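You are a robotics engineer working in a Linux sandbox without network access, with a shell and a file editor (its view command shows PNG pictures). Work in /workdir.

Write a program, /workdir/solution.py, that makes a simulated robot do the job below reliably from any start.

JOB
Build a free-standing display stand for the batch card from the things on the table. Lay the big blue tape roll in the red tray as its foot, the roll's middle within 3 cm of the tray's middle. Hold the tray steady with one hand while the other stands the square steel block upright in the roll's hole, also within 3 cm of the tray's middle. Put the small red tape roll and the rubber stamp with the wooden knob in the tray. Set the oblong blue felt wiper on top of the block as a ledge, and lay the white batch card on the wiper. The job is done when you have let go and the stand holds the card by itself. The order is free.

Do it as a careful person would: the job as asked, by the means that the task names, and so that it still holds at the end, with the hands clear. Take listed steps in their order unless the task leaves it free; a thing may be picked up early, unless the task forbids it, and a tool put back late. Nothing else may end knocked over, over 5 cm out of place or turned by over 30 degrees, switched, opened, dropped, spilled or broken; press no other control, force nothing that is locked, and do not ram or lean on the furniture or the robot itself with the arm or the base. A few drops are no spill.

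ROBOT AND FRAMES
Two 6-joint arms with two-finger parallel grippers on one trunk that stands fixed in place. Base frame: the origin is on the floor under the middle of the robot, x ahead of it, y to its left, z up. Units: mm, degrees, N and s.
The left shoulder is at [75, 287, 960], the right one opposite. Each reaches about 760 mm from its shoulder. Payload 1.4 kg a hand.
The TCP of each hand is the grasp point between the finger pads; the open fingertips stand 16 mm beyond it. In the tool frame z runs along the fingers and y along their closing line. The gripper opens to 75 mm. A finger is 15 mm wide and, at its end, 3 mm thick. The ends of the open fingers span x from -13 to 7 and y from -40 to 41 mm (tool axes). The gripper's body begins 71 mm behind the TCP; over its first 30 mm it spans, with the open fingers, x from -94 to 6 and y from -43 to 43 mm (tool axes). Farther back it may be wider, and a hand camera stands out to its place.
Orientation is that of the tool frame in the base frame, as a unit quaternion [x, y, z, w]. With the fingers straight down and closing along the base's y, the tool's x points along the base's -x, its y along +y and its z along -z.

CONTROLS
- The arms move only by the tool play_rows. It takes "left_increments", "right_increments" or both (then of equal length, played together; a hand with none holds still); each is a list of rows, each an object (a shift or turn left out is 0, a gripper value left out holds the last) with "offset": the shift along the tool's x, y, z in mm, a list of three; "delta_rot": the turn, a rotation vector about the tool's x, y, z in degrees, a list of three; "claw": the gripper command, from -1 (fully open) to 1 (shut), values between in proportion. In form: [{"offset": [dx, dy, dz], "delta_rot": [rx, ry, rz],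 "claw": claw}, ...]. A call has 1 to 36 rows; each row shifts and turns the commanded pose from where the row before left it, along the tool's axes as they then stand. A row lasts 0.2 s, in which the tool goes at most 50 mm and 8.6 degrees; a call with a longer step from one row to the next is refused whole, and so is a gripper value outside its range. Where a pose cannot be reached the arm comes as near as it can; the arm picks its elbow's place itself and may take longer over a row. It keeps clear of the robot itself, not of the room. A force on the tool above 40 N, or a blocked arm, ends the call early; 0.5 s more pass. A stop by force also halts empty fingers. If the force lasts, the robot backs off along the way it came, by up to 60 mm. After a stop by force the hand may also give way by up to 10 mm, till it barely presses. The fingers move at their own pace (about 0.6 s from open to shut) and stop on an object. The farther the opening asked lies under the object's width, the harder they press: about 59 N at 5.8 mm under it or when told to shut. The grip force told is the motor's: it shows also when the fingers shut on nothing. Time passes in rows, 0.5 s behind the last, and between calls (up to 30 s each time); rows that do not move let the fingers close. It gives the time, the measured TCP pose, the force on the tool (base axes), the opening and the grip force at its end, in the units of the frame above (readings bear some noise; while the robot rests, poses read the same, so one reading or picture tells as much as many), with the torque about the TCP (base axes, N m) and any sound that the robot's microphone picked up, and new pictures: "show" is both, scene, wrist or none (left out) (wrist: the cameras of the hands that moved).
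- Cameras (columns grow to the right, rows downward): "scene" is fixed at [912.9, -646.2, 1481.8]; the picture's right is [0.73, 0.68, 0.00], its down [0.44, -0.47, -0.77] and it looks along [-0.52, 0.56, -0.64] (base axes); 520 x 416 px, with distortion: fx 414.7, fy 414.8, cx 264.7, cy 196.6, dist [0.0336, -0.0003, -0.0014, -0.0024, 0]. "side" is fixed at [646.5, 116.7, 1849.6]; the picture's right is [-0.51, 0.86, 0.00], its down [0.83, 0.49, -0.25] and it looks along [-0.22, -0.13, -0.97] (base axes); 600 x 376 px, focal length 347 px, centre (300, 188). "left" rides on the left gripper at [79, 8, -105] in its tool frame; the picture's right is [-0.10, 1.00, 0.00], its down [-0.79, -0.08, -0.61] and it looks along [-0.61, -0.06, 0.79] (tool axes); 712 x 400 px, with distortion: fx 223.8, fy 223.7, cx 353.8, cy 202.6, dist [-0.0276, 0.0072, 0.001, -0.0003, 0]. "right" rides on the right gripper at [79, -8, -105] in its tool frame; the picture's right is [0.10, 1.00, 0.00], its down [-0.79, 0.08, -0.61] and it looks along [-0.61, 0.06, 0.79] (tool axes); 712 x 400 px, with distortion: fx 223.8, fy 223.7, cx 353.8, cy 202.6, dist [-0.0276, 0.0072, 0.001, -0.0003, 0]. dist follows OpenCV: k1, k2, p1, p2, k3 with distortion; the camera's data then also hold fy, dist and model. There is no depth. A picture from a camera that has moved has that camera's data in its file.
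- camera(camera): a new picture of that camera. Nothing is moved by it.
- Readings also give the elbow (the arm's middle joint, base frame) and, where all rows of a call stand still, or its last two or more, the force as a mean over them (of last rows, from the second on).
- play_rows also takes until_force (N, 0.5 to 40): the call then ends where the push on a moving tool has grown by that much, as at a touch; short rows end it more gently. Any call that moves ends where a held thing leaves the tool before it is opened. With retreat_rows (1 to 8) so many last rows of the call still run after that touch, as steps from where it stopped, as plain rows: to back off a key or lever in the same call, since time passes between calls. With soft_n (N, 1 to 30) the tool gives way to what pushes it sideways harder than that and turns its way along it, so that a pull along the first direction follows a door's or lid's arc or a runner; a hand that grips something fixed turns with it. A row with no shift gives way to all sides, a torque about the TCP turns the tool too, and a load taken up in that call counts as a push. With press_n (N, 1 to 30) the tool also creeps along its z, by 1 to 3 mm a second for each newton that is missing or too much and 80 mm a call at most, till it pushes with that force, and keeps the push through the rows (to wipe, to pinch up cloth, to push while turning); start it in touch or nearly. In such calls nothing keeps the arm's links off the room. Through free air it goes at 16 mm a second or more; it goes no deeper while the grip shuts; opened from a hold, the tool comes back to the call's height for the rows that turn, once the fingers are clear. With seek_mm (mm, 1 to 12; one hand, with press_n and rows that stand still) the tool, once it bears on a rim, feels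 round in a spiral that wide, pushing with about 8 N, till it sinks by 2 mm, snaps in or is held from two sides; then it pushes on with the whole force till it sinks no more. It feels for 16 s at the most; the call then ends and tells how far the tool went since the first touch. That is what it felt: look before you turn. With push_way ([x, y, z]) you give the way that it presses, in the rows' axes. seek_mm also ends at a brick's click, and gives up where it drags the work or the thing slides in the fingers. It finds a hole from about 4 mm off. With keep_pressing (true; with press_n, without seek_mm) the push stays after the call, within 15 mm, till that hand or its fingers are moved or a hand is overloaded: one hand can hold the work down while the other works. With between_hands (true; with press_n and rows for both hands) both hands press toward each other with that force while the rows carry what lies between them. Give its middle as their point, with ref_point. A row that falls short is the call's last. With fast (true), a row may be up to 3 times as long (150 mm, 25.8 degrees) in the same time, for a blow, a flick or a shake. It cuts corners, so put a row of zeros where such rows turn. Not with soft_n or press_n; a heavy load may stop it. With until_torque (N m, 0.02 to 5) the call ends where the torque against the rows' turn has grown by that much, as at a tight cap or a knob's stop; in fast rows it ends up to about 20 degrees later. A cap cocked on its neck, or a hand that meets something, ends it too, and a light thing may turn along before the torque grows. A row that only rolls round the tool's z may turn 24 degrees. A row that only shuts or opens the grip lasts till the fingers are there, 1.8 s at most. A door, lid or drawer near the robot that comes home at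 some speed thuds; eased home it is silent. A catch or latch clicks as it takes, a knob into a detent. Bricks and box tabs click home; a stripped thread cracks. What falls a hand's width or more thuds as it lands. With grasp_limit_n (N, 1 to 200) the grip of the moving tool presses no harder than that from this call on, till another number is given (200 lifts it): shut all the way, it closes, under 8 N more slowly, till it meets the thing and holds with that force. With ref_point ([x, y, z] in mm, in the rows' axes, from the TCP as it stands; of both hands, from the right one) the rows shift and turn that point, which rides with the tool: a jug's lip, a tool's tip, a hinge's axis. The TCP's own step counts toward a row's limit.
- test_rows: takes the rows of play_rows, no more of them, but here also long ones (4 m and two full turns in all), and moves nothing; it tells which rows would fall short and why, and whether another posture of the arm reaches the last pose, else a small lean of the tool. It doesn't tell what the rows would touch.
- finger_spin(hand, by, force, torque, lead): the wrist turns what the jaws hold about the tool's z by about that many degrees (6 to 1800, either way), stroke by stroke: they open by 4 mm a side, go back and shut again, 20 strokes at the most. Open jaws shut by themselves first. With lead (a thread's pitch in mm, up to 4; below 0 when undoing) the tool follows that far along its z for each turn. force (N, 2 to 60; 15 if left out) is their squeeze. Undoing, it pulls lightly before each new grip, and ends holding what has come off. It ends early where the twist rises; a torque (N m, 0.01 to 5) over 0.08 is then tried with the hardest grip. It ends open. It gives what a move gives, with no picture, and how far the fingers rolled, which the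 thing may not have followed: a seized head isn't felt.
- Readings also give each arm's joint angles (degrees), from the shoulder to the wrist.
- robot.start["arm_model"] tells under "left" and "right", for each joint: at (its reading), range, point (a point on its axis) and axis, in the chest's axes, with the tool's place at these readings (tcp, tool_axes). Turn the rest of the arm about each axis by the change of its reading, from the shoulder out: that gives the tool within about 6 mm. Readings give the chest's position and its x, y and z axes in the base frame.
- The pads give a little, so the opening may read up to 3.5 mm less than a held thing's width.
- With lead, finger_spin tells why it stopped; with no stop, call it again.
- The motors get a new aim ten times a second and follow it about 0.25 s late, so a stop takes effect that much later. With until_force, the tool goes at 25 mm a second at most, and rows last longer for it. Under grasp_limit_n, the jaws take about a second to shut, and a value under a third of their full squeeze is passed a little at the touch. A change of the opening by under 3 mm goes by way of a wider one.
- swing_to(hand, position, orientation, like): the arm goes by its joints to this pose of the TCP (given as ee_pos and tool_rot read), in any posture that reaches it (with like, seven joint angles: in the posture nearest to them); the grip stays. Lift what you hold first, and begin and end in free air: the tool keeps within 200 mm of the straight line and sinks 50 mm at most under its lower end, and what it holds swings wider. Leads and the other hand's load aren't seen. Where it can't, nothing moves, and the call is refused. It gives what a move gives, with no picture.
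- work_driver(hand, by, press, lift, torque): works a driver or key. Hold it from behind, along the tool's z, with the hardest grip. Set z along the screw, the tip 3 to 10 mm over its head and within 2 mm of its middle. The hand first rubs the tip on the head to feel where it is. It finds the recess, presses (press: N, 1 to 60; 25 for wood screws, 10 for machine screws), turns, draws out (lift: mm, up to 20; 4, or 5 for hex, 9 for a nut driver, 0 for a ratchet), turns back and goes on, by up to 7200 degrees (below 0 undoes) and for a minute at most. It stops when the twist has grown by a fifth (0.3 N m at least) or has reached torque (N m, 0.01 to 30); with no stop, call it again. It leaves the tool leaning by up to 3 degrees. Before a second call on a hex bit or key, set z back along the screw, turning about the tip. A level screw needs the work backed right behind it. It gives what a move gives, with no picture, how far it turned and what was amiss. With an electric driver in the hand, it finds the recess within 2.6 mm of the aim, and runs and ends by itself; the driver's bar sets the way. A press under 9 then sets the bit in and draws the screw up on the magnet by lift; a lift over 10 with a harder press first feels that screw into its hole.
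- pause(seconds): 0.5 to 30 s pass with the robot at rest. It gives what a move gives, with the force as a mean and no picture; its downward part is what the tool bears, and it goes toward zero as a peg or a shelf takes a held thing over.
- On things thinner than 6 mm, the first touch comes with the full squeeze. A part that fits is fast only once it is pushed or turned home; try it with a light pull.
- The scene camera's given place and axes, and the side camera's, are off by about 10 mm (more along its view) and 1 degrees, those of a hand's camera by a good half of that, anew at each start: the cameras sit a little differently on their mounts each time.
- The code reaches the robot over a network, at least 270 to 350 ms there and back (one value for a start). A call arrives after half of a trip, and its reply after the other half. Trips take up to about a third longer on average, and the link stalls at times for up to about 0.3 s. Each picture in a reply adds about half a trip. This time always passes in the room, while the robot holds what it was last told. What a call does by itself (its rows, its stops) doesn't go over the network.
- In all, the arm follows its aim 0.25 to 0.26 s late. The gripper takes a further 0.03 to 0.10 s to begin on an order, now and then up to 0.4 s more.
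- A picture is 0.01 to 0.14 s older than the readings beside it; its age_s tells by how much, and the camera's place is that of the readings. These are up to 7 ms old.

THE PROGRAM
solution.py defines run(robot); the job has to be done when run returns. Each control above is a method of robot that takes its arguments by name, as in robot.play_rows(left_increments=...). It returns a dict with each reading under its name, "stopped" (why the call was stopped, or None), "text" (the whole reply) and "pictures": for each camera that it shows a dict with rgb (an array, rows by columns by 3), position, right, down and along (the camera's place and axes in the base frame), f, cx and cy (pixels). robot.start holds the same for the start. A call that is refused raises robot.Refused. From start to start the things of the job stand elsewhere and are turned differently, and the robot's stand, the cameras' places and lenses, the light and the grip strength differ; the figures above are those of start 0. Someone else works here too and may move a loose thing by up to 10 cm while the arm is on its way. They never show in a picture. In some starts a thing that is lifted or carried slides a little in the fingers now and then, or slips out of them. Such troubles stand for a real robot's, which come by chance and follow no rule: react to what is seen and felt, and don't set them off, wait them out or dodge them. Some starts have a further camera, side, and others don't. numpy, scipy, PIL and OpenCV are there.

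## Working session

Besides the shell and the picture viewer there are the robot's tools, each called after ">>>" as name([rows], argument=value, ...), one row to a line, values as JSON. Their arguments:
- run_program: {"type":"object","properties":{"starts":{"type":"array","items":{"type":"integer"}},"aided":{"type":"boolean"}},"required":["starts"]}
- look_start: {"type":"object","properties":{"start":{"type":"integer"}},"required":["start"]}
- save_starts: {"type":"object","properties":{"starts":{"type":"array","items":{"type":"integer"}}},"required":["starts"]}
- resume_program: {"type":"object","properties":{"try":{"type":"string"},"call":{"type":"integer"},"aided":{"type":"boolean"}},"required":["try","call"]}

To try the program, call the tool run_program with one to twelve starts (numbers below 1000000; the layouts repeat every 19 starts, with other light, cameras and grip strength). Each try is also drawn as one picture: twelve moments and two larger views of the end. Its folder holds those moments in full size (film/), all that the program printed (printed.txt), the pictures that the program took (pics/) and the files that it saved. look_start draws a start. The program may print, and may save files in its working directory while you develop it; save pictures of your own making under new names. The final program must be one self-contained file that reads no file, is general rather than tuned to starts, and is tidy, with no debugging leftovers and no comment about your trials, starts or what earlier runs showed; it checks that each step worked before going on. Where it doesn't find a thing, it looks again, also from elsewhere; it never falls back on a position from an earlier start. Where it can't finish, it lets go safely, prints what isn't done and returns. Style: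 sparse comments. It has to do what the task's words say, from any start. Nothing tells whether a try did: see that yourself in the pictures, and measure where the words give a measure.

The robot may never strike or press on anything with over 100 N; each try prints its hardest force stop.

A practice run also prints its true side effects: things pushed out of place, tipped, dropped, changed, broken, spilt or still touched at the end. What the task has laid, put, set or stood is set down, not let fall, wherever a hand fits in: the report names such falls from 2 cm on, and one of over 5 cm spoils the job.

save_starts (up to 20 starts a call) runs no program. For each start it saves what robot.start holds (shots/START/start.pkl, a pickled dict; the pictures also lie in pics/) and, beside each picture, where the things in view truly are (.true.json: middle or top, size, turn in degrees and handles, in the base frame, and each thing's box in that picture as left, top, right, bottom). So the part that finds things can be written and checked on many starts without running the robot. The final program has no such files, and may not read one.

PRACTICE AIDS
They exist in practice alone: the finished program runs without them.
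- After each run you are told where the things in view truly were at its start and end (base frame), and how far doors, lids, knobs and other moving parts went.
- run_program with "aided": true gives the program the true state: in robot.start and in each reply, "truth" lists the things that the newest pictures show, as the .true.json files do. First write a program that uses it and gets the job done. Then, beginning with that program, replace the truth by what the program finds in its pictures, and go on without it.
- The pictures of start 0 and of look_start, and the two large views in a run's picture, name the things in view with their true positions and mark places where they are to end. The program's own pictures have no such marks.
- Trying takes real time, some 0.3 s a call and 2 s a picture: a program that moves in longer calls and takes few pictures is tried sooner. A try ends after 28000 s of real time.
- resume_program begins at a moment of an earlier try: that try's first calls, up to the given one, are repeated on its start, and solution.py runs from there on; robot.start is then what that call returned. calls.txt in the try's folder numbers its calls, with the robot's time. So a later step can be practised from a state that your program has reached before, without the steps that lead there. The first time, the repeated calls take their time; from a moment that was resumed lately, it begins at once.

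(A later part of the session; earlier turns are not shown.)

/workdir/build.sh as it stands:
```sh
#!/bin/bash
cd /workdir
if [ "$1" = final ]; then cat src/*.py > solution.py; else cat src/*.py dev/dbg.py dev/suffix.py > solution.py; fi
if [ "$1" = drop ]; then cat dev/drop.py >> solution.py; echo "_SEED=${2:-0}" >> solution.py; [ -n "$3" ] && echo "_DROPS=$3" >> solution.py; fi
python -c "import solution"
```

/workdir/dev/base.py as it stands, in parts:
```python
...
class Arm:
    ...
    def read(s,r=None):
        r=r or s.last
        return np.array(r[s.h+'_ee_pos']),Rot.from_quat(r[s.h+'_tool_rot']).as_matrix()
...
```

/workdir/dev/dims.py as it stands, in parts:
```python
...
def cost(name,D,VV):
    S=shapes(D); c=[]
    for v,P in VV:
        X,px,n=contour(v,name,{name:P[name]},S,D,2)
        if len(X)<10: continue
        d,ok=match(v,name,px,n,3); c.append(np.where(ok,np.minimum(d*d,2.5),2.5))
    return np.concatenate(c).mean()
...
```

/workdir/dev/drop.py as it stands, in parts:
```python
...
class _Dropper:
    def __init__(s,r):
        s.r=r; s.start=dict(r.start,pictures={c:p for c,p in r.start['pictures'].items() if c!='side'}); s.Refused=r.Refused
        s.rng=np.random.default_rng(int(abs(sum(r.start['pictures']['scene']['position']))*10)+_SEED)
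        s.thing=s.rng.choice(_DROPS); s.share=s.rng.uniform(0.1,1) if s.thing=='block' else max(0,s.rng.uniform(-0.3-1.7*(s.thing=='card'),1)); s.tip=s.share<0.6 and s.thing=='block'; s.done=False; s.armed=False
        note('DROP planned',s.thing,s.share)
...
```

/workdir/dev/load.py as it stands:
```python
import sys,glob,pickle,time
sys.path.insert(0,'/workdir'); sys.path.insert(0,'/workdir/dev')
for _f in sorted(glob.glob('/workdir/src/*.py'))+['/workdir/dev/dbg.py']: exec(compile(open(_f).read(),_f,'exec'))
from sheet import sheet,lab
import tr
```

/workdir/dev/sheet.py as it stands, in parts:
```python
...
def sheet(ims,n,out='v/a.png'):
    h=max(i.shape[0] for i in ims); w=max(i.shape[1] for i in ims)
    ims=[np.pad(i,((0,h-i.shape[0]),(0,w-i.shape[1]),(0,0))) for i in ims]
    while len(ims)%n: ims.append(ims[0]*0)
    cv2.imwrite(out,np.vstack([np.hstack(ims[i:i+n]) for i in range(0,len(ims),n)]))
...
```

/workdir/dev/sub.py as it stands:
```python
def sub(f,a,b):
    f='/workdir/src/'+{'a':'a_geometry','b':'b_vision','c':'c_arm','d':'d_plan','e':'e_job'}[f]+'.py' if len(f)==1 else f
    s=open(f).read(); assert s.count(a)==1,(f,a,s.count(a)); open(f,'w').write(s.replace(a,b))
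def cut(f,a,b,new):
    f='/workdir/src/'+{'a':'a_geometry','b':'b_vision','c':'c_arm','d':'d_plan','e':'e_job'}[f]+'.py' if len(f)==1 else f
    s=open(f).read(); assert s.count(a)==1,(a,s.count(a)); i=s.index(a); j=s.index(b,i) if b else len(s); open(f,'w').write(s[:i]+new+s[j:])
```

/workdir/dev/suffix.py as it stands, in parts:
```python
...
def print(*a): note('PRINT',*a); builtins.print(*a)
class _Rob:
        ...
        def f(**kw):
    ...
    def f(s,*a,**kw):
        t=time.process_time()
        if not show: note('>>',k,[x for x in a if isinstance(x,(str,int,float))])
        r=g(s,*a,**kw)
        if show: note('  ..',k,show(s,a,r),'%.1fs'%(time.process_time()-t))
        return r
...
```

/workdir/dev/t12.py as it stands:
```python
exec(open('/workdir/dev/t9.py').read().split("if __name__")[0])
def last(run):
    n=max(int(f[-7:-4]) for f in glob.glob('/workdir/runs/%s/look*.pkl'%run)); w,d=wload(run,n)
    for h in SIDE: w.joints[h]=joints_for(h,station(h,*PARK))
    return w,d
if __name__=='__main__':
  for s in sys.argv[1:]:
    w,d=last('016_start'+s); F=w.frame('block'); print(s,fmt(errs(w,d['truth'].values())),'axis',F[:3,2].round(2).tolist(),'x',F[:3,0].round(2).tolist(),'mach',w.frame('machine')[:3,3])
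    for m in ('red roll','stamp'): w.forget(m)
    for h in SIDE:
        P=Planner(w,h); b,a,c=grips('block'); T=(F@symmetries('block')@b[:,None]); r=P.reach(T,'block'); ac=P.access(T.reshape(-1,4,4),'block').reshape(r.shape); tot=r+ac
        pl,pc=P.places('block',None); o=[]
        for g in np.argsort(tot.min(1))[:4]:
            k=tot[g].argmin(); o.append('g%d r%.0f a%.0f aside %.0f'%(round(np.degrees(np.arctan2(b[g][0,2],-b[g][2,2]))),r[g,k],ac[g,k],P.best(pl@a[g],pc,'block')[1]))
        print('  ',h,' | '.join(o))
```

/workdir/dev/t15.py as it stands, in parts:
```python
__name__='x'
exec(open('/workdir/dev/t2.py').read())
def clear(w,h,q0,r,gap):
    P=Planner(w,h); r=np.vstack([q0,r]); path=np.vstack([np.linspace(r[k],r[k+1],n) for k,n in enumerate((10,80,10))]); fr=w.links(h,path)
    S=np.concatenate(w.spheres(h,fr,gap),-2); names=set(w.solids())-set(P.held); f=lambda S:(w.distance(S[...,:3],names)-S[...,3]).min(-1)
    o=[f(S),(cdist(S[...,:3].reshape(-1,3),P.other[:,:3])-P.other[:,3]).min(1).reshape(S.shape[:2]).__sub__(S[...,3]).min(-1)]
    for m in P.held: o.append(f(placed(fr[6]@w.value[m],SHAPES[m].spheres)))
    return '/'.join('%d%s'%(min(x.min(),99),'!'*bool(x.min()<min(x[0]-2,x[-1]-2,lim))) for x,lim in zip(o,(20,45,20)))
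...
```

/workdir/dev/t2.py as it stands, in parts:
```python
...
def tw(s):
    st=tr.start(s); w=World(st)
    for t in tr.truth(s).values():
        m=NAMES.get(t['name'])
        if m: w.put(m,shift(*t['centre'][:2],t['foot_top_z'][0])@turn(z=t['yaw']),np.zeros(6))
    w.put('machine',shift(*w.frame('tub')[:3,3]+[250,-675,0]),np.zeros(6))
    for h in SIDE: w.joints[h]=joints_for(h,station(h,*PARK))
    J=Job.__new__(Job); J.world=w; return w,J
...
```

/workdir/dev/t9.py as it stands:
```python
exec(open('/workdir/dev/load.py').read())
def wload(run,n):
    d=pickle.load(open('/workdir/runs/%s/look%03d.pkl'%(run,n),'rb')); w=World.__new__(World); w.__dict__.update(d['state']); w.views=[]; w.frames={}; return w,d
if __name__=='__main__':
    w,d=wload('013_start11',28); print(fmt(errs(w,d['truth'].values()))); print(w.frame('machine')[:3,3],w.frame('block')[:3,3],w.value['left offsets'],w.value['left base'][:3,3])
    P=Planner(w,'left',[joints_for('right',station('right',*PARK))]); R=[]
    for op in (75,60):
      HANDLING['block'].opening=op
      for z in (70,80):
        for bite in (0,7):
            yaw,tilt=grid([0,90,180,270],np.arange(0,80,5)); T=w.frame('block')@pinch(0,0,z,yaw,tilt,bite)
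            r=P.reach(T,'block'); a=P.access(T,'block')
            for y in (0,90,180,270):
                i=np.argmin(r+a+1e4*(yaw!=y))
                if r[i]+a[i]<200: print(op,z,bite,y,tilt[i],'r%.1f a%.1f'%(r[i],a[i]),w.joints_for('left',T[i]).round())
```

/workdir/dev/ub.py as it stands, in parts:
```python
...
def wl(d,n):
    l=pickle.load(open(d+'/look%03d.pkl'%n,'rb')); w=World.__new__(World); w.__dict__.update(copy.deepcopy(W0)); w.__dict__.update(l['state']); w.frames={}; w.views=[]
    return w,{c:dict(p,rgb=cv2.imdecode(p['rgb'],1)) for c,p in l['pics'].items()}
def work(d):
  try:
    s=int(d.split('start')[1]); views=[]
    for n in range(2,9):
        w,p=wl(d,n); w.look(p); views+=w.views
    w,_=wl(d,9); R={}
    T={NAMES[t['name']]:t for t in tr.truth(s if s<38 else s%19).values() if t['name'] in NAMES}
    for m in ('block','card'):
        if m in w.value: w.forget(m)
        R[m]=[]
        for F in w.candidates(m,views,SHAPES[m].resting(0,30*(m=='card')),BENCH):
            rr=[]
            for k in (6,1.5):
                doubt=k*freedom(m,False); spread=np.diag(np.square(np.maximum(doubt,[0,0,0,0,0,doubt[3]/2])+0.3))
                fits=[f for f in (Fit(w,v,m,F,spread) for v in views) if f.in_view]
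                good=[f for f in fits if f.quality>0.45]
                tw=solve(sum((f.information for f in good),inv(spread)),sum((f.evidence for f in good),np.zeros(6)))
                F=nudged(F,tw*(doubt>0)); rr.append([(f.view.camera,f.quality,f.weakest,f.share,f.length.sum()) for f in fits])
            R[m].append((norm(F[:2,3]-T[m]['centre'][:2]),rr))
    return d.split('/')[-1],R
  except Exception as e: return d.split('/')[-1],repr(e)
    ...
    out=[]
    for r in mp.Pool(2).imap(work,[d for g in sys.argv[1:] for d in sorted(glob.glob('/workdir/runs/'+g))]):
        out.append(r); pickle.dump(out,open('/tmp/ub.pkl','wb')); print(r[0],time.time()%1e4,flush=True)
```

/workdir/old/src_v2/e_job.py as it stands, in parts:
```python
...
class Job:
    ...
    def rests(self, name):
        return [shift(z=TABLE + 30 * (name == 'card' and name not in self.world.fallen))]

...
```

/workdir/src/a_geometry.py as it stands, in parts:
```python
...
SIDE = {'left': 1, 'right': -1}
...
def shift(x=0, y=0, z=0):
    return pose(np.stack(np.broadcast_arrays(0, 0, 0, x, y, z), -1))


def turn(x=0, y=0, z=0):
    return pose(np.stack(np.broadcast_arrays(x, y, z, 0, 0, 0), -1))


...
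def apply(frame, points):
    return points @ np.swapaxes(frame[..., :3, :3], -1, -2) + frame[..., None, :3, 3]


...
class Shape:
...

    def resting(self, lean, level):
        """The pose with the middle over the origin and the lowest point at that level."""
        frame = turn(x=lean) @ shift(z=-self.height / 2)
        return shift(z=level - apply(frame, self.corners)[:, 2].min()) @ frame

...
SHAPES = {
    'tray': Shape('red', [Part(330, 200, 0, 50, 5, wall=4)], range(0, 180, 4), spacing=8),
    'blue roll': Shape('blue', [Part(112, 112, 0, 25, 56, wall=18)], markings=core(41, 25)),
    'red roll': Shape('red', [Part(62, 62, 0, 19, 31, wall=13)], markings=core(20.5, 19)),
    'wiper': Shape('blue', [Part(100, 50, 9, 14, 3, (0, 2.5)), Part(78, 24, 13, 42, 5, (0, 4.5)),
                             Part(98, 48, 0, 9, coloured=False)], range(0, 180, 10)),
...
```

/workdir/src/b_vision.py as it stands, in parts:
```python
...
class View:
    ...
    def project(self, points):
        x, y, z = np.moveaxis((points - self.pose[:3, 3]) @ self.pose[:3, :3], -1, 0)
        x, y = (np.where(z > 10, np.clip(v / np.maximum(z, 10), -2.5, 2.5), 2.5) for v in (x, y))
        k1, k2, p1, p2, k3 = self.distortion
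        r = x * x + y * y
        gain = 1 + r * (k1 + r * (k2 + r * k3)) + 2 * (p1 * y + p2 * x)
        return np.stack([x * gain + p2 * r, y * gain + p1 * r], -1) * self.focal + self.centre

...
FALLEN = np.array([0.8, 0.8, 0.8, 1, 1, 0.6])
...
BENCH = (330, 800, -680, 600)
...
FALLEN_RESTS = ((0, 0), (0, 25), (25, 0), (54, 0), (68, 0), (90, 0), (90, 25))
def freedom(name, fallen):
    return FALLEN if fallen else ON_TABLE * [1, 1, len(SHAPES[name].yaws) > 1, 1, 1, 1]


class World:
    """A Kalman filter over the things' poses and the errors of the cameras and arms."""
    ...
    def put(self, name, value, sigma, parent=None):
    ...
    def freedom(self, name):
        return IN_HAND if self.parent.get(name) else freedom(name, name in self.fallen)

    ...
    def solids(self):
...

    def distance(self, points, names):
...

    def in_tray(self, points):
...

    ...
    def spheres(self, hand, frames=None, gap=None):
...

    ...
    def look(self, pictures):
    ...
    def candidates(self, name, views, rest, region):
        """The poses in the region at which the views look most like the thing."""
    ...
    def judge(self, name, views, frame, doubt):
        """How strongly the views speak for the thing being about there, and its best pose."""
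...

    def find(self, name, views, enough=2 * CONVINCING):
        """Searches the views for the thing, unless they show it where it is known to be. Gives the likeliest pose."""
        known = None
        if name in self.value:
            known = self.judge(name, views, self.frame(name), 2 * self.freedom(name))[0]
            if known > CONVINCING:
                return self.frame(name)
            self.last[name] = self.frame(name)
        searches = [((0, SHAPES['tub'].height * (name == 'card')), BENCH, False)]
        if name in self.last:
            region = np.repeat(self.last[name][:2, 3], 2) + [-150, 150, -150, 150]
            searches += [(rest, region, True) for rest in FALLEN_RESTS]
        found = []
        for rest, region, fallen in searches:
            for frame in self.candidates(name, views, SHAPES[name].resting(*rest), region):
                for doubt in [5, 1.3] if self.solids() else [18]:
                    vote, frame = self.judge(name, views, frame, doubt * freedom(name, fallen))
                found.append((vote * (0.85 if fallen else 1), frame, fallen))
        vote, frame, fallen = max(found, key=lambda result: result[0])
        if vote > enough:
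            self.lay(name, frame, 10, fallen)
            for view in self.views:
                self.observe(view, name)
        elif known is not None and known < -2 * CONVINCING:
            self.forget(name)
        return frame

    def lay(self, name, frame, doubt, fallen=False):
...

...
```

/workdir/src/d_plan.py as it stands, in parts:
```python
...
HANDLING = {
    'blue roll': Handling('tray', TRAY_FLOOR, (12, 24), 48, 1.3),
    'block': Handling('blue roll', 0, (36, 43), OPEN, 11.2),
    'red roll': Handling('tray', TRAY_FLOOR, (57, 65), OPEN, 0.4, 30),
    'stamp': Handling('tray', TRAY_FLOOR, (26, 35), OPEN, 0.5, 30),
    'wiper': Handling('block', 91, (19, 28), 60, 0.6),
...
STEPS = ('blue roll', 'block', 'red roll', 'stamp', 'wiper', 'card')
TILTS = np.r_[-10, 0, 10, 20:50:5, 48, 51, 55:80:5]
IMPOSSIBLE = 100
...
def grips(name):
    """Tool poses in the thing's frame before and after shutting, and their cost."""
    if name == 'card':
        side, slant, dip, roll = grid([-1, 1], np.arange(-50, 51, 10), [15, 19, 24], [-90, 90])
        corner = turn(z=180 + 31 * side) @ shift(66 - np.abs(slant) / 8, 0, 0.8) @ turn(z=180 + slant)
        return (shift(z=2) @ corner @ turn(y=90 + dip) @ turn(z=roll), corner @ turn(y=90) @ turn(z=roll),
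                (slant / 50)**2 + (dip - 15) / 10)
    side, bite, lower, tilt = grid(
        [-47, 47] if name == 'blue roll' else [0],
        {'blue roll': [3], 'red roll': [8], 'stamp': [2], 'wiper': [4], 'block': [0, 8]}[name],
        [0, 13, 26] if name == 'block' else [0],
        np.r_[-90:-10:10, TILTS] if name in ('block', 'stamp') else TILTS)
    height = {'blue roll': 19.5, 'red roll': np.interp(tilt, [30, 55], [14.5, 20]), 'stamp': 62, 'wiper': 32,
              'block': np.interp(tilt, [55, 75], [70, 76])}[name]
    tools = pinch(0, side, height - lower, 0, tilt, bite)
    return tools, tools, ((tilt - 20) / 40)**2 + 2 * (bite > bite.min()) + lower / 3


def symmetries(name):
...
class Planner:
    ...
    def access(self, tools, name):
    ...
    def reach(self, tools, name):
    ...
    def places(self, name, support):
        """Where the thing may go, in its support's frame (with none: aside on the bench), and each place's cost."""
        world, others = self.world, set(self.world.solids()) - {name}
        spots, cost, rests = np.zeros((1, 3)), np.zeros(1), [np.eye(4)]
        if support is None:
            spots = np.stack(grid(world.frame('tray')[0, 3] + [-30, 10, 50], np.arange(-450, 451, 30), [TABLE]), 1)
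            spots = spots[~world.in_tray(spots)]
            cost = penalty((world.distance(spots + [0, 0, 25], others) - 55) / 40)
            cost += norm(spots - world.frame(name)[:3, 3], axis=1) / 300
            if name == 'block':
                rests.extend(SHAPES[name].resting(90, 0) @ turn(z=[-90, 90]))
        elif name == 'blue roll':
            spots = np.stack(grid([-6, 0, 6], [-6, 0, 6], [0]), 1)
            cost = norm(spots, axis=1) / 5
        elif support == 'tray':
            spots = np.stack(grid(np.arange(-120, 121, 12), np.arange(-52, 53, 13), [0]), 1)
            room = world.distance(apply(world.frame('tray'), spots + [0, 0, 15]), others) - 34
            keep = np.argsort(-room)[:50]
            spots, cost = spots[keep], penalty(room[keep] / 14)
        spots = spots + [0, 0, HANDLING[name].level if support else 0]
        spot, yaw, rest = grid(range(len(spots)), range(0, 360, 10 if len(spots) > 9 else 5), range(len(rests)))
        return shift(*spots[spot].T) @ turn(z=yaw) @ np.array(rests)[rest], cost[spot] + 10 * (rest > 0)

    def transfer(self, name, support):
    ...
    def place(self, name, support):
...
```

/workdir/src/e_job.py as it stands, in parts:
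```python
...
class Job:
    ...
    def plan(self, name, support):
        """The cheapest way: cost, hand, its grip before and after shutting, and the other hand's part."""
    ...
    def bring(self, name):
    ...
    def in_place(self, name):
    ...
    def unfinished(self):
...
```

View /workdir/v/a.png

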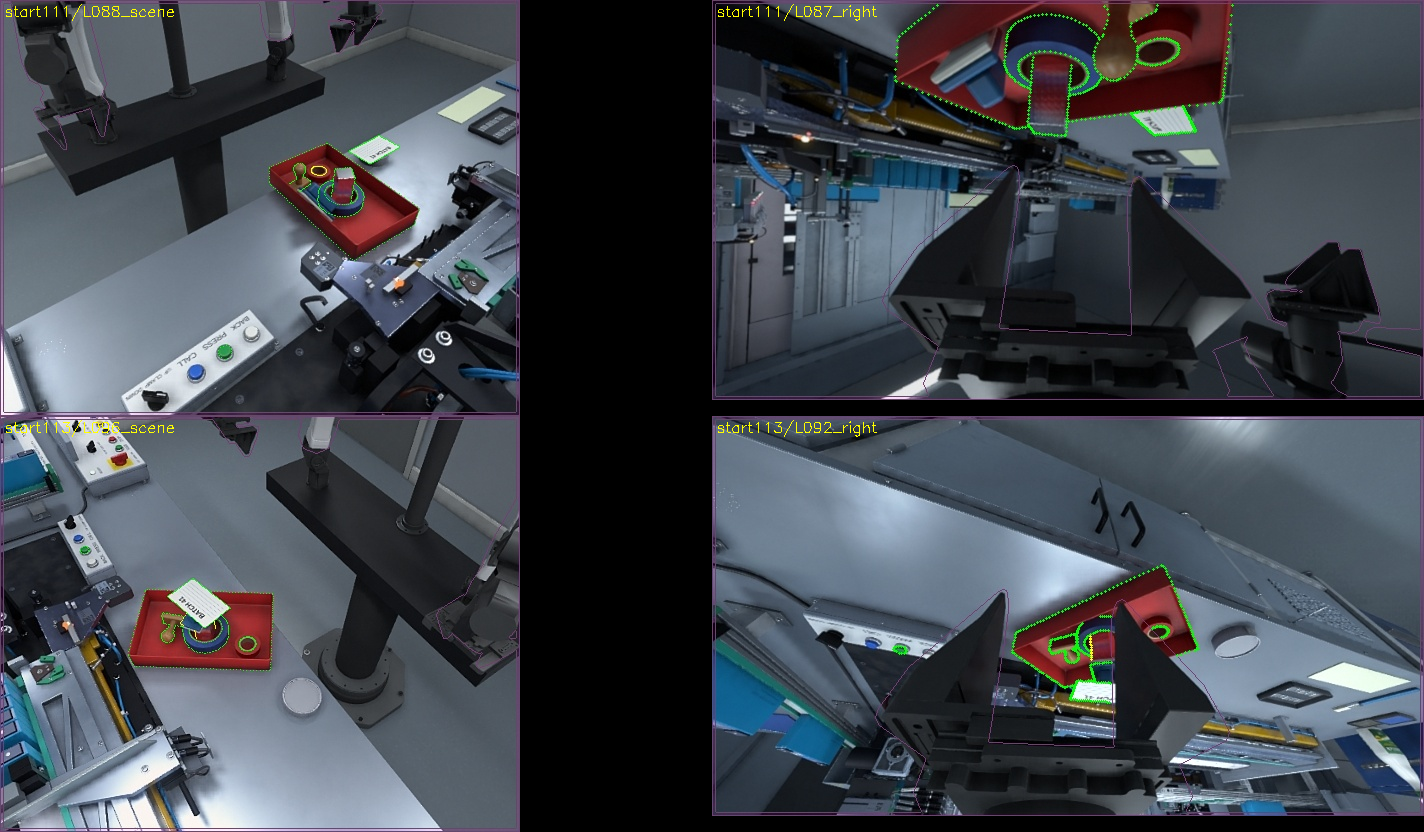

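```bash
cd /workdir && cat dev/t13.py | head -30; python - <<'E'
exec(open('dev/sub.py').read())
sub('a',"""    def resting(self, lean, level):""","""    def resting(self, lean, level, spin=0):""")
sub('a',"frame = turn(x=lean) @ shift(z=-self.height / 2)","frame = turn(x=lean) @ turn(z=spin) @ shift(z=-self.height / 2)")
sub('b',"""            searches += [(rest, region, True) for rest in FALLEN_RESTS]
""","""            spins = (0, 90) if name in ('wiper', 'stamp') else (0,)
            searches += [((*rest, spin), region, True) for rest in FALLEN_RESTS for spin in spins]
""")
sub('d',"""            if name == 'block':
                rests.extend(SHAPES[name].resting(90, 0) @ turn(z=[-90, 90]))""","""            if name in ('block', 'stamp'):
                rests.extend(SHAPES[name].resting(90, 0) @ turn(z=[0, 90, 180, 270]))""")
E
grep -n 'FIND wiper\|FIND stamp\|^  L.* sc:' runs/019_start111/log.txt | cut -c1-30 | tail -16 | tr '\n' ' '; echo; grep -n 'FIND stamp\|^  L.* sc:' runs/019_start113/log.txt | cut -c1-30 | tail -12| tr '\n' ' '
```

```text
exec(open('/workdir/dev/t12.py').read().split("if __name__=='__main__':\n  for")[0])
def fake(J,m,sup):
    t=time.time(); w=J.world; c,h,b,a,p=J.plan(m,sup)
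    if c>=IMPOSSIBLE: print('   no way',m,sup); return False
    w.put(m,inv(a),np.zeros(6),h); F=w.frame(sup)@Planner(w,h).place(m,sup); w.lay(m,F,1); J.dropped.discard(m)
    print('  ',m,sup,h,'%.1f'%c,F[:3,3].round(),F[:3,2].round(1),'%.0fs'%(time.time()-t)); return True
Job.transfer=fake
for s in sys.argv[1:]:
    w,d=last(s); print(s)
    for m in ('red roll','stamp'): w.forget(m)
    J=Job.__new__(Job); J.world=w; J.dropped={'block'}
    for m in STEPS[:2]:
        if not J.in_place(m): J.bring(m)
329:FIND stamp was 1.74 [] 0.1 344:FIND wiper new [(-0.05, [5 372:  L66 sc:tray 0.98/393/0 s 377:FIND wiper new [(0.01, [56 378:FIND stamp was 1.50 [] 0.1 393:FIND wiper new [(-0.05, [5 421:  L75 sc:tray 0.98/393/0 s 426:FIND wiper new [(-0.06, [5 427:FIND stamp was 1.57 [] 0.1 442:FIND wiper new [(-0.06, [5 447:  L78 sc:tray 0.98/393/0 s 476:  L85 sc:tray 0.98/393/0 s 481:FIND wiper new [(-0.01, [5 482:FIND stamp was 1.18 [] 0.1 497:FIND wiper new [(-0.03, [5 502:  L88 sc:tray 0.98/393/0 s 
277:  L49 sc:tray 0.96/334/0 s 342:  L61 sc:tray 0.99/420/0 s 348:FIND stamp new [(0.78, [63 404:  L70 sc:tray 0.98/407/0 s 455:  L79 sc:tray 0.95/346/1 s 463:  L80 sc:tray 0.96/385/1 s 492:  L87 sc:tray 0.97/386/0 s 497:FIND stamp was 0.73 [] 0.1 513:  L88 sc:tray 0.97/386/0 s 542:  L95 sc:tray 0.96/386/0 s 547:FIND stamp was 0.60 [] 0.0 563:  L96 sc:tray 0.96/386/0 s 
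```

```bash
cd /workdir && cat > dev/t16.py <<'E'
# t16.py RUN n(thing's survey's last look) thing : find + fake recovery
exec(open('/workdir/dev/ub.py').read().split('def work')[0])
exec('def fake'+open('/workdir/dev/t13.py').read().split('def fake')[1].split('for s in')[0])
d='/workdir/runs/'+sys.argv[1]; n=int(sys.argv[2]); m=sys.argv[3]; views=[]
for k in range(n-6,n+1):
    w,p=wl(d,k); w.look(p); views+=w.views
_j=World.judge; V=[]
def j(w,*a):
    r=_j(w,*a); V.append(r); return r
World.judge=j; t=time.time(); w.find(m,views)
print('%.0fs'%(time.time()-t),[(round(float(v),2),apply(f,np.array([[0,0,SHAPES[m].height/2]]))[0].round().tolist(),round(np.degrees(np.arccos(f[2,2])))) for v,f in sorted(V,key=lambda r:-r[0])[:6]])
if m in w.value:
    J=Job.__new__(Job); J.world=w; J.dropped={m}; J.bring(m)
E
export OMP_NUM_THREADS=1 OPENBLAS_NUM_THREADS=1; python dev/t16.py 019_start111 66 wiper & python dev/t16.py 019_start113 61 stamp; wait
```

```text
61s [(0.01, [567.0, 53.0, 802.0], 3), (0.01, [567.0, 53.0, 802.0], 3), (-0.04, [559.0, 55.0, 809.0], 90), (-0.05, [560.0, 55.0, 805.0], 0), (-0.05, [554.0, 85.0, 805.0], 0), (-0.05, [567.0, 53.0, 802.0], 3)]
60s [(0.78, [665.0, -87.0, 799.0], 88), (0.78, [665.0, -87.0, 799.0], 89), (0.74, [665.0, -87.0, 799.0], 89), (0.63, [665.0, -88.0, 799.0], 89), (0.36, [666.0, -88.0, 797.0], 79), (0.32, [665.0, -86.0, 801.0], 95)]
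   no way stamp tray
```

```bash
cd /workdir && cat > /tmp/z.py <<'E'
exec(open('/workdir/dev/ub.py').read().split('def work')[0])
d='/workdir/runs/019_start111'; n=66; m='wiper'; views=[]
for k in range(n-6,n+3):
    w,p=wl(d,k); w.look(p); views+=w.views
for rest in ((54,0,90),(68,0,90),(40,0,90),(54,0,45),(54,0,135),(54,0,0),(25,0,90)):
  for F in w.candidates(m,views,SHAPES[m].resting(*rest),(570,620,-30,15))[:2]:
    o=[]
    for k in (5,1.3,1.3): v,F=w.judge(m,views,F,k*FALLEN); o.append(round(v,2))
    print(rest,o,apply(F,np.array([[0,0,21.]]))[0].round(),F[2,:3].round(2))
ims=[]
for v in views:
    x,y=v.project(np.array([591,-5,830.])); r=60 if v.camera in SIDE else 30
    if 0<x<v.image.shape[1] and 0<y<v.image.shape[0]: ims.append(lab(cv2.resize(cv2.getRectSubPix(v.image.astype(np.uint8),(2*r,2*r),(float(x),float(y)))[...,::-1],(300,300),interpolation=cv2.INTER_CUBIC),v.camera))
sheet(ims,5)
E
python /tmp/z.py
```

```text
(54, 0, 90) [np.float64(0.19), np.float64(0.98), np.float64(1.17)] [589. -11. 841.] [0.7 0.4 0.6]
(54, 0, 90) [np.float64(-0.88), np.float64(-0.97), np.float64(-0.97)] [580. -20. 836.] [0.8 0.  0.6]
(68, 0, 90) [np.float64(-0.48), np.float64(-0.37), np.float64(-0.38)] [572.  -5. 837.] [0.8 0.  0.5]
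(68, 0, 90) [np.float64(-0.53), np.float64(-0.47), np.float64(-0.45)] [583. -12. 841.] [0.7 0.1 0.7]
(40, 0, 90) [np.float64(-0.52), np.float64(-0.6), np.float64(-0.45)] [591.  -4. 836.] [0.7 0.2 0.7]
(40, 0, 90) [np.float64(-0.29), np.float64(-0.5), np.float64(-0.52)] [583.  14. 835.] [ 0.6 -0.2  0.8]
(54, 0, 45) [np.float64(1.61), np.float64(1.46), np.float64(1.51)] [589. -11. 841.] [0.7 0.5 0.6]
(54, 0, 45) [np.float64(0.12), np.float64(0.08), np.float64(-0.03)] [585.  -7. 844.] [0.6 0.5 0.6]
(54, 0, 135) [np.float64(-0.63), np.float64(-0.72), np.float64(-0.63)] [587.  -7. 843.] [ 0.7 -0.5  0.5]
(54, 0, 135) [np.float64(-0.91), np.float64(-1.17), np.float64(-1.17)] [585. -25. 838.] [ 0.6 -0.6  0.6]
(54, 0, 0) [np.float64(-0.4), np.float64(-0.5), np.float64(-0.51)] [579.   6. 820.] [-0.1  0.8  0.6]
(54, 0, 0) [np.float64(-0.7), np.float64(-0.62), np.float64(-0.65)] [597.   5. 819.] [0.1 0.9 0.5]
(25, 0, 90) [np.float64(-0.36), np.float64(-0.73), np.float64(-0.73)] [575.  17. 826.] [ 0.4 -0.1  0.9]
(25, 0, 90) [np.float64(-0.44), np.float64(-0.47), np.float64(-0.44)] [599.  11. 825.] [0.6 0.3 0.8]
```

View /workdir/v/a.png

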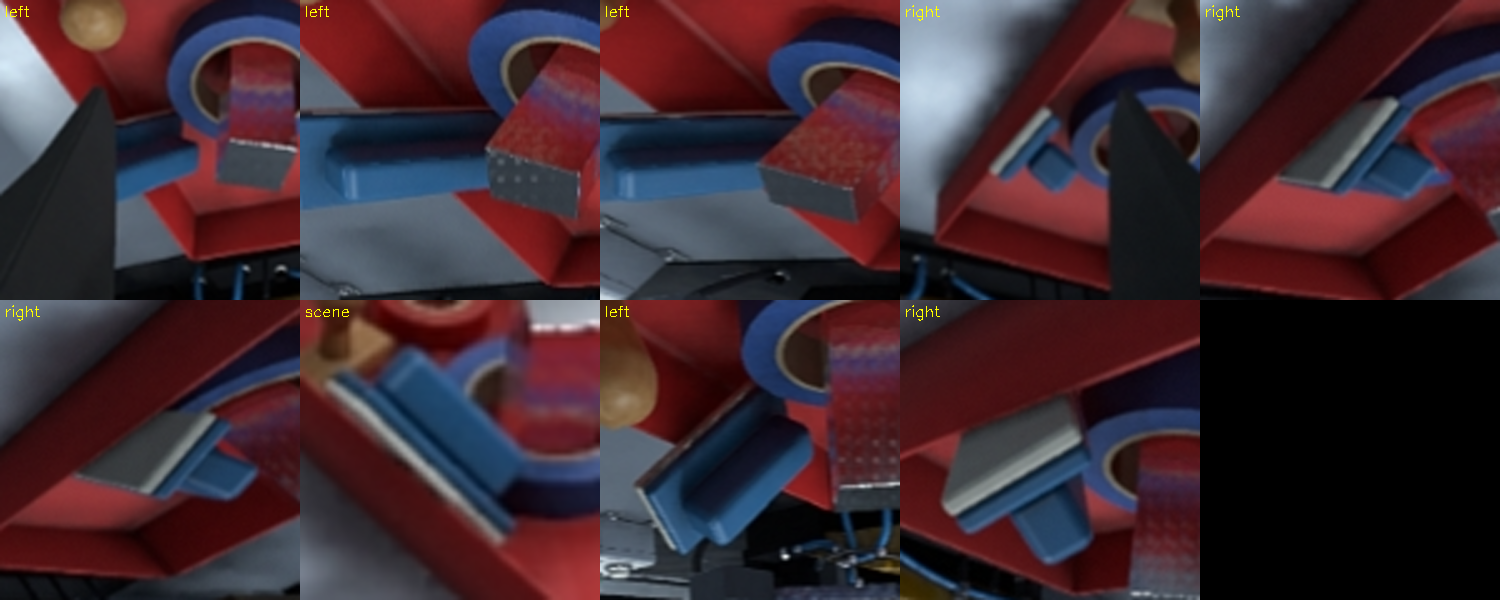

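```bash
cd /workdir && python - <<'E'
exec(open('dev/sub.py').read())
cut('b',"        searches = [((0, SHAPES['tub']","        if vote > enough:","""        vote, frame, fallen = self.likeliest(name, views, [(0, SHAPES['tub'].height * (name == 'card'))], BENCH, False)
        for spin in (0, 90, 45, 135) if name in self.last else ():
            if spin == 0 or (vote < enough and spin < max(SHAPES[name].yaws)):
                region = np.repeat(self.last[name][:2, 3], 2) + [-150, 150, -150, 150]
                result = self.likeliest(name, views, [(*rest, spin) for rest in FALLEN_RESTS], region, True)
                if result[0] > vote:
                    vote, frame, fallen = result
""")
sub('b',"""    def find(self""","""    def likeliest(self, name, views, rests, region, fallen):
        found = []
        for rest in rests:
            for frame in self.candidates(name, views, SHAPES[name].resting(*rest), region):
                for doubt in [5, 1.3] if self.solids() else [18]:
                    vote, frame = self.judge(name, views, frame, doubt * freedom(name, fallen))
                found.append((vote * (0.85 if fallen else 1), frame, fallen))
        return max(found, key=lambda result: result[0])

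    def find(self""")
E
export OMP_NUM_THREADS=1 OPENBLAS_NUM_THREADS=1; python dev/t16.py 019_start111 66 wiper & python dev/t16.py 019_start111 75 wiper; wait
```

```text
57s [(0.4, [586.0, -7.0, 841.0], 49), (0.22, [586.0, -7.0, 841.0], 49), (-0.06, [560.0, 95.0, 805.0], 0), (-0.06, [560.0, 55.0, 809.0], 90), (-0.07, [554.0, 85.0, 805.0], 0), (-0.07, [560.0, 55.0, 805.0], 0)]
   wiper block right 8.6 [583.  74. 875.] [0. 0. 1.] 0s
85s [(1.17, [589.0, -12.0, 841.0], 55), (1.11, [590.0, -13.0, 840.0], 59), (1.09, [589.0, -12.0, 841.0], 55), (0.84, [590.0, -13.0, 841.0], 59), (0.81, [590.0, -11.0, 841.0], 55), (0.65, [590.0, -12.0, 841.0], 55)]
   wiper block left 3.9 [583.  74. 875.] [0. 0. 1.] 0s
```

```bash
cd /workdir && python - <<'E'
exec(open('dev/sub.py').read())
sub('b',"(vote < enough and spin","(vote < 1 and spin")
sub('d',"np.r_[-90:-10:10, TILTS] if name in ('block', 'stamp') else TILTS)","np.r_[{'block': -90, 'stamp': -130}.get(name, -10):-10:10, TILTS])")
E
export OMP_NUM_THREADS=1 OPENBLAS_NUM_THREADS=1; python dev/t16.py 019_start113 61 stamp & python dev/t13.py 57 60 66 58; wait
```

```text
102s [(0.78, [665.0, -87.0, 799.0], 88), (0.78, [665.0, -87.0, 799.0], 89), (0.74, [665.0, -87.0, 799.0], 89), (0.63, [665.0, -88.0, 799.0], 89), (0.39, [666.0, -87.0, 802.0], 97), (0.36, [666.0, -88.0, 797.0], 79)]
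   no way stamp trayTraceback (most recent call last):
  File "/workdir/dev/t13.py", line 9, in <module>
    w,d=last(s); print(s)
        ~~~~^^^
  File "<string>", line 3, in last
ValueError: max() iterable argument is empty
```

```bash
cd /workdir && cat > /tmp/z.py <<'E'
exec(open('/workdir/dev/ub.py').read().split('def work')[0])
exec('def fake'+open('/workdir/dev/t13.py').read().split('def fake')[1].split('for s in')[0])
w,p=wl('/workdir/runs/019_start113',62); m='stamp'; print(w.frame(m).round(2), w.frame('machine')[:3,3])
for h in SIDE:
    P=Planner(w,h); b,a,c=grips(m); T=(w.frame(m)@symmetries(m)@b[:,None]); r=P.reach(T,m); ok=r<100; A=np.full(r.shape,999.); A[ok]=P.access(T[ok],m)
    for i in range(len(b)):
        j=(r+A)[i].argmin()
        if A[i,j]<400: print(h,i,j,'c%.1f r%.1f a%.1f'%(c[i],r[i,j],A[i,j]))
J=Job.__new__(Job); J.world=w; J.dropped={m}; print(J.plan(m,'tray')[0],J.plan(m,None)[0])
E
python /tmp/z.py; head -5 dev/t12.py
```

```text
[[  -0.7   -0.     0.7  637.5]
 [   0.7   -0.     0.7 -114.4]
 [  -0.     1.     0.1  797.1]
 [   0.     0.     0.     1. ]] [ 751.3 -436.4  780. ]
100 100
exec(open('/workdir/dev/t9.py').read().split("if __name__")[0])
def last(run):
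    n=max(int(f[-7:-4]) for f in glob.glob('/workdir/runs/%s/look*.pkl'%run)); w,d=wload(run,n)
    for h in SIDE: w.joints[h]=joints_for(h,station(h,*PARK))
    return w,d
```

```bash
cd /workdir && cat > dev/t17.py <<'E'
__name__='x'
exec(open('/workdir/dev/t2.py').read())
LOG=[]
def fake(J,m,sup):
    w=J.world; c,h,b,a,p=J.plan(m,sup); LOG.append('%s>%s %s%.0f'%(m[:3],str(sup)[:3],h[0],c))
    if c>=IMPOSSIBLE: return False
    w.put(m,inv(a),np.zeros(6),h)
    try: F=w.frame(sup)@Planner(w,h).place(m,sup)
    except Trouble: LOG.append('NOPLACE'); raise
    w.lay(m,F,1); J.dropped.discard(m); return True
Job.transfer=fake
def free(w,m,F,gap):
    P=apply(F,SHAPES[m].spheres[:,:3]); return w.distance(P,set(w.solids())-{m}).min()>gap and P[:,0].min()>w.frame('tub')[0,3]-85
def work(k):
    rng=np.random.default_rng(k); w,J=tw(k%19); J.dropped=set(); LOG.clear()
    if sys.argv[1]=='stamp':
        for m in STEPS[:3]: fake(J,m,HANDLING[m].support)
        LOG.clear(); m='stamp'; a,b=w.frame(m)[:3,3],w.frame('tray')[:3,3]+[-40,-60,0]
        while 1:
            p=a+(b-a)*rng.uniform()+np.r_[rng.normal(size=2)*25,0]; F=shift(*p)@turn(z=rng.uniform(0,360))@SHAPES[m].resting(90,4*w.in_tray(p[None])[0])
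            if free(w,m,F,2): break
        w.lay(m,F,1,True); J.dropped={m}; todo=[m]
    else:
        m=['blue roll','block','block','red roll','stamp','wiper','tray'][k%7]
        while 1:
            t=rng.uniform(0,7); F=shift(*rng.uniform(40,100)*np.array([np.cos(t),np.sin(t),0]))@w.frame(m)@turn(z=rng.uniform(-20,20))
            if free(w,m,F,20) and norm(F[:2,3]-[75,287*np.sign(F[1,3])])<690: break
        w.lay(m,F,1); todo=STEPS if m=='tray' else STEPS[:STEPS.index(m)+1]
    try:
        for n in todo:
            if HANDLING[n].support not in J.unfinished(): J.bring(n)
    except Trouble: pass
    return '%3d %s %s %s %s'%(k,'ok  ' if all(J.in_place(n) for n in todo) else 'FAIL',m,F[:2,3].round(),' '.join(LOG))
import multiprocessing as mp
work.__module__='__main__'
for r in mp.Pool(2).imap(work,range(int(sys.argv[2]),int(sys.argv[3]))): print(r,flush=True)
E
export OMP_NUM_THREADS=1 OPENBLAS_NUM_THREADS=1; python dev/t17.py stamp 0 24; timeout 480 python dev/t17.py moved 0 133 > /tmp/moved.txt; wc -l /tmp/moved.txt; grep 'FAIL\|Non\|[lr][2-9][0-9]' /tmp/moved.txt
```

```text
  0 ok   stamp [561. -96.] sta>Non r38 sta>tra r13
  1 FAIL stamp [ 506. -406.] sta>tra l100
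  2 ok   stamp [ 497. -257.] sta>Non r25 sta>tra r13
  3 ok   stamp [ 474. -495.] sta>tra r17
  4 ok   stamp [ 394. -194.] sta>tra r11
  5 FAIL stamp [ 534. -448.] sta>tra l100
  6 ok   stamp [ 450. -487.] sta>tra r5
  7 ok   stamp [ 444. -397.] sta>tra r6
  8 ok   stamp [ 452. -361.] sta>tra r8
  9 FAIL stamp [ 419. -516.] sta>tra l100
 10 FAIL stamp [ 467. -316.] sta>tra l100
 11 ok   stamp [ 477. -309.] sta>tra r4
 12 FAIL stamp [ 480. -442.] sta>tra l100
 13 FAIL stamp [ 395. -146.] sta>tra l100
 14 ok   stamp [ 618. -205.] sta>tra r19
 15 ok   stamp [ 488. -209.] sta>tra r3
 16 FAIL stamp [ 525. -192.] sta>tra l100
 17 ok   stamp [ 590. -478.] sta>tra r5
 18 FAIL stamp [ 568. -254.] sta>Non r28 sta>tra l100
 19 ok   stamp [ 509. -239.] sta>tra r12
 20 ok   stamp [ 548. -337.] sta>tra r5
 21 ok   stamp [ 539. -121.] sta>Non r24 sta>tra r5
 22 ok   stamp [ 491. -413.] sta>tra r5
 23 ok   stamp [ 411. -132.] sta>tra r2
133 /tmp/moved.txt
  2 ok   block [721. 183.] blu>tra r1 blo>blu l37
 69 ok   tray [ 647. -142.] blu>tra r2 blo>Non l1 blo>blu l8 red>tra l3 sta>tra r1 wip>blo r2 car>wip l5
 90 ok   tray [682.  12.] blu>tra r10 blo>blu l5 red>tra l18 sta>tra r1 wip>blo r20 car>wip l6
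111 ok   tray [636.  93.] blu>Non r0 blu>tra r26 blo>blu l2 red>tra l1 sta>tra r1 wip>Non r1 wip>blo r22 car>wip l6
115 ok   red roll [745. 329.] blu>tra r1 blo>blu l1 red>tra l20
125 FAIL tray [586. -15.] blu>tra r0 blo>blu l100 red>tra l1 sta>tra r0
```

```bash
cd /workdir && python - <<'E'
exec(open('dev/sub.py').read())
sub('d',"np.r_[{'block': -90, 'stamp': -130}.get(name, -10):-10:10, TILTS])","{'block': np.r_[-90:-10:10, TILTS], 'stamp': np.r_[-90:131:10]}.get(name, TILTS))")
E
export OMP_NUM_THREADS=1 OPENBLAS_NUM_THREADS=1; python dev/t17.py stamp 0 24;  python /tmp/z.py | tail -5; python dev/t13.py 016_start57 016_start60 016_start66 016_start58
```

```text
  0 ok   stamp [561. -96.] sta>Non r38 sta>tra r13
  1 FAIL stamp [ 506. -406.] sta>Non r16 sta>tra l100
  2 FAIL stamp [ 497. -257.] sta>Non r15 sta>tra l100
  3 ok   stamp [ 474. -495.] sta>tra r17
  4 ok   stamp [ 394. -194.] sta>tra r11
  5 FAIL stamp [ 534. -448.] sta>Non r18 sta>tra l100
  6 ok   stamp [ 450. -487.] sta>tra r5
  7 ok   stamp [ 444. -397.] sta>tra r6
  8 ok   stamp [ 452. -361.] sta>tra r8
  9 FAIL stamp [ 419. -516.] sta>Non r18 sta>tra l100
 10 FAIL stamp [ 467. -316.] sta>tra l100
 11 ok   stamp [ 477. -309.] sta>tra r4
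 12 FAIL stamp [ 480. -442.] sta>Non r19 sta>tra l100
 13 FAIL stamp [ 395. -146.] sta>tra l100
 14 ok   stamp [ 618. -205.] sta>tra r19
 15 ok   stamp [ 488. -209.] sta>tra r5
 16 FAIL stamp [ 525. -192.] sta>Non r16 sta>tra l100
 17 ok   stamp [ 590. -478.] sta>tra r5
 18 FAIL stamp [ 568. -254.] sta>Non r18 sta>tra l100
 19 ok   stamp [ 509. -239.] sta>tra r12
 20 ok   stamp [ 548. -337.] sta>tra r5
 21 FAIL stamp [ 539. -121.] sta>Non r20 sta>tra l100
 22 ok   stamp [ 491. -413.] sta>tra r5
 23 ok   stamp [ 411. -132.] sta>tra r4
 [   0.7   -0.     0.7 -114.4]
 [  -0.     1.     0.1  797.1]
 [   0.     0.     0.     1. ]] [ 751.3 -436.4  780. ]
right 22 26 c7.6 r6.9 a366.0
100 100
016_start57
   no way card None
016_start60
   block None right 23.0 [ 547. -398.  800.] [-1.   0.2  0. ] 3s
   blue roll tray right 0.5 [452. -51. 784.] [0. 0. 1.] 0s
   block blue roll right 12.9 [452. -51. 784.] [0. 0. 1.] 0s
016_start66
   block None right 56.5 [ 622. -398.  800.] [-1.   0.2  0. ] 2s
   blue roll tray right 1.1 [608. -66. 784.] [0. 0. 1.] 0s
   block blue roll right 15.1 [608. -66. 784.] [0. 0. 1.] 0s
016_start58
   no way block blue roll
```

```bash
cd /workdir && python - <<'E'
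exec(open('dev/sub.py').read())
sub('d',"""        return shift(*spots[spot].T) @ turn(z=yaw) @ np.array(rests)[rest], cost[spot] + 10 * (rest > 0)
""","""        places = shift(*spots[spot].T) @ turn(z=yaw) @ np.array(rests)[rest]
        # What lies with its top toward the robot can be stood up next.
        return places, cost[spot] + (rest > 0) * (25 + 15 * places[:, 0, 2])
""")
sub('d',"'stamp': np.r_[-90:131:10]}","'stamp': np.r_[-130:131:10]}")
E
export OMP_NUM_THREADS=1 OPENBLAS_NUM_THREADS=1; python dev/t17.py stamp 0 24 | grep 'FAIL\|Non'; python dev/t13.py 016_start60 016_start66; python dev/t2.py $(seq 0 18) | cut -d'|' -f4 | tr '\n' ' '
```

```text
  0 ok   stamp [561. -96.] sta>Non r38 sta>tra r6
  1 ok   stamp [ 506. -406.] sta>Non r24 sta>tra r2
  2 ok   stamp [ 497. -257.] sta>Non r22 sta>tra r2
  5 FAIL stamp [ 534. -448.] sta>Non r40 sta>tra l100
  9 ok   stamp [ 419. -516.] sta>Non r28 sta>tra r2
 10 FAIL stamp [ 467. -316.] sta>tra l100
 12 FAIL stamp [ 480. -442.] sta>Non r47 sta>tra l100
 13 FAIL stamp [ 395. -146.] sta>tra l100
 16 ok   stamp [ 525. -192.] sta>Non r31 sta>tra r3
 18 FAIL stamp [ 568. -254.] sta>Non r37 sta>tra l100
 21 ok   stamp [ 539. -121.] sta>Non r24 sta>tra r5
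016_start60
   block None right 23.0 [ 547. -390.  800.] [-1.  0.  0.] 3s
   blue roll tray right 0.5 [452. -51. 784.] [0. 0. 1.] 0s
   block blue roll right 12.9 [452. -51. 784.] [0. 0. 1.] 0s
016_start66
   block None right 56.5 [ 623. -390.  800.] [-1.  0.  0.] 2s
   blue roll tray right 1.1 [608. -66. 784.] [0. 0. 1.] 0s
   block blue roll right 9.6 [608. -66. 784.] [0. 0. 1.] 0s
 sta r  0.3 t20 j 61 h 91   sta r  0.3 t30 j 76 h 89   sta r  0.3 t20 j 78 h 88   sta r  0.5 t20 j 65 h 79   sta r  0.5 t30 j 63 h 73   sta r  0.3 t30 j 66 h 90   sta r  0.2 t20 j100 h 76   sta r  0.4 t20 j102 h 93   sta r  0.4 t40 j 72 h 71   sta r  0.3 t20 j 61 h 91   sta r  0.5 t20 j 77 h 88   sta r  0.4 t20 j 89 h 85   sta r  0.8 t20 j 74 h 85   sta r  0.3 t20 j 63 h 83   sta r  0.4 t30 j 62 h 91   sta r  0.3 t20 j 85 h 80   sta r  0.9 t30 j 65 h 91   sta r  0.4 t30 j 66 h 79   sta r  0.7 t40 j 59 h 85  
```

```bash
cd /workdir && python - <<'E'
exec(open('dev/sub.py').read())
cut('dev/drop.py',"s.share=s.rng.uniform(0.1,1) if"," s.done=False","s.share=s.rng.uniform(0.15,0.55); s.tip=True;")
E
./build.sh drop 2 "['stamp','stamp','block','block','wiper']"
```

```text
(no output)
```

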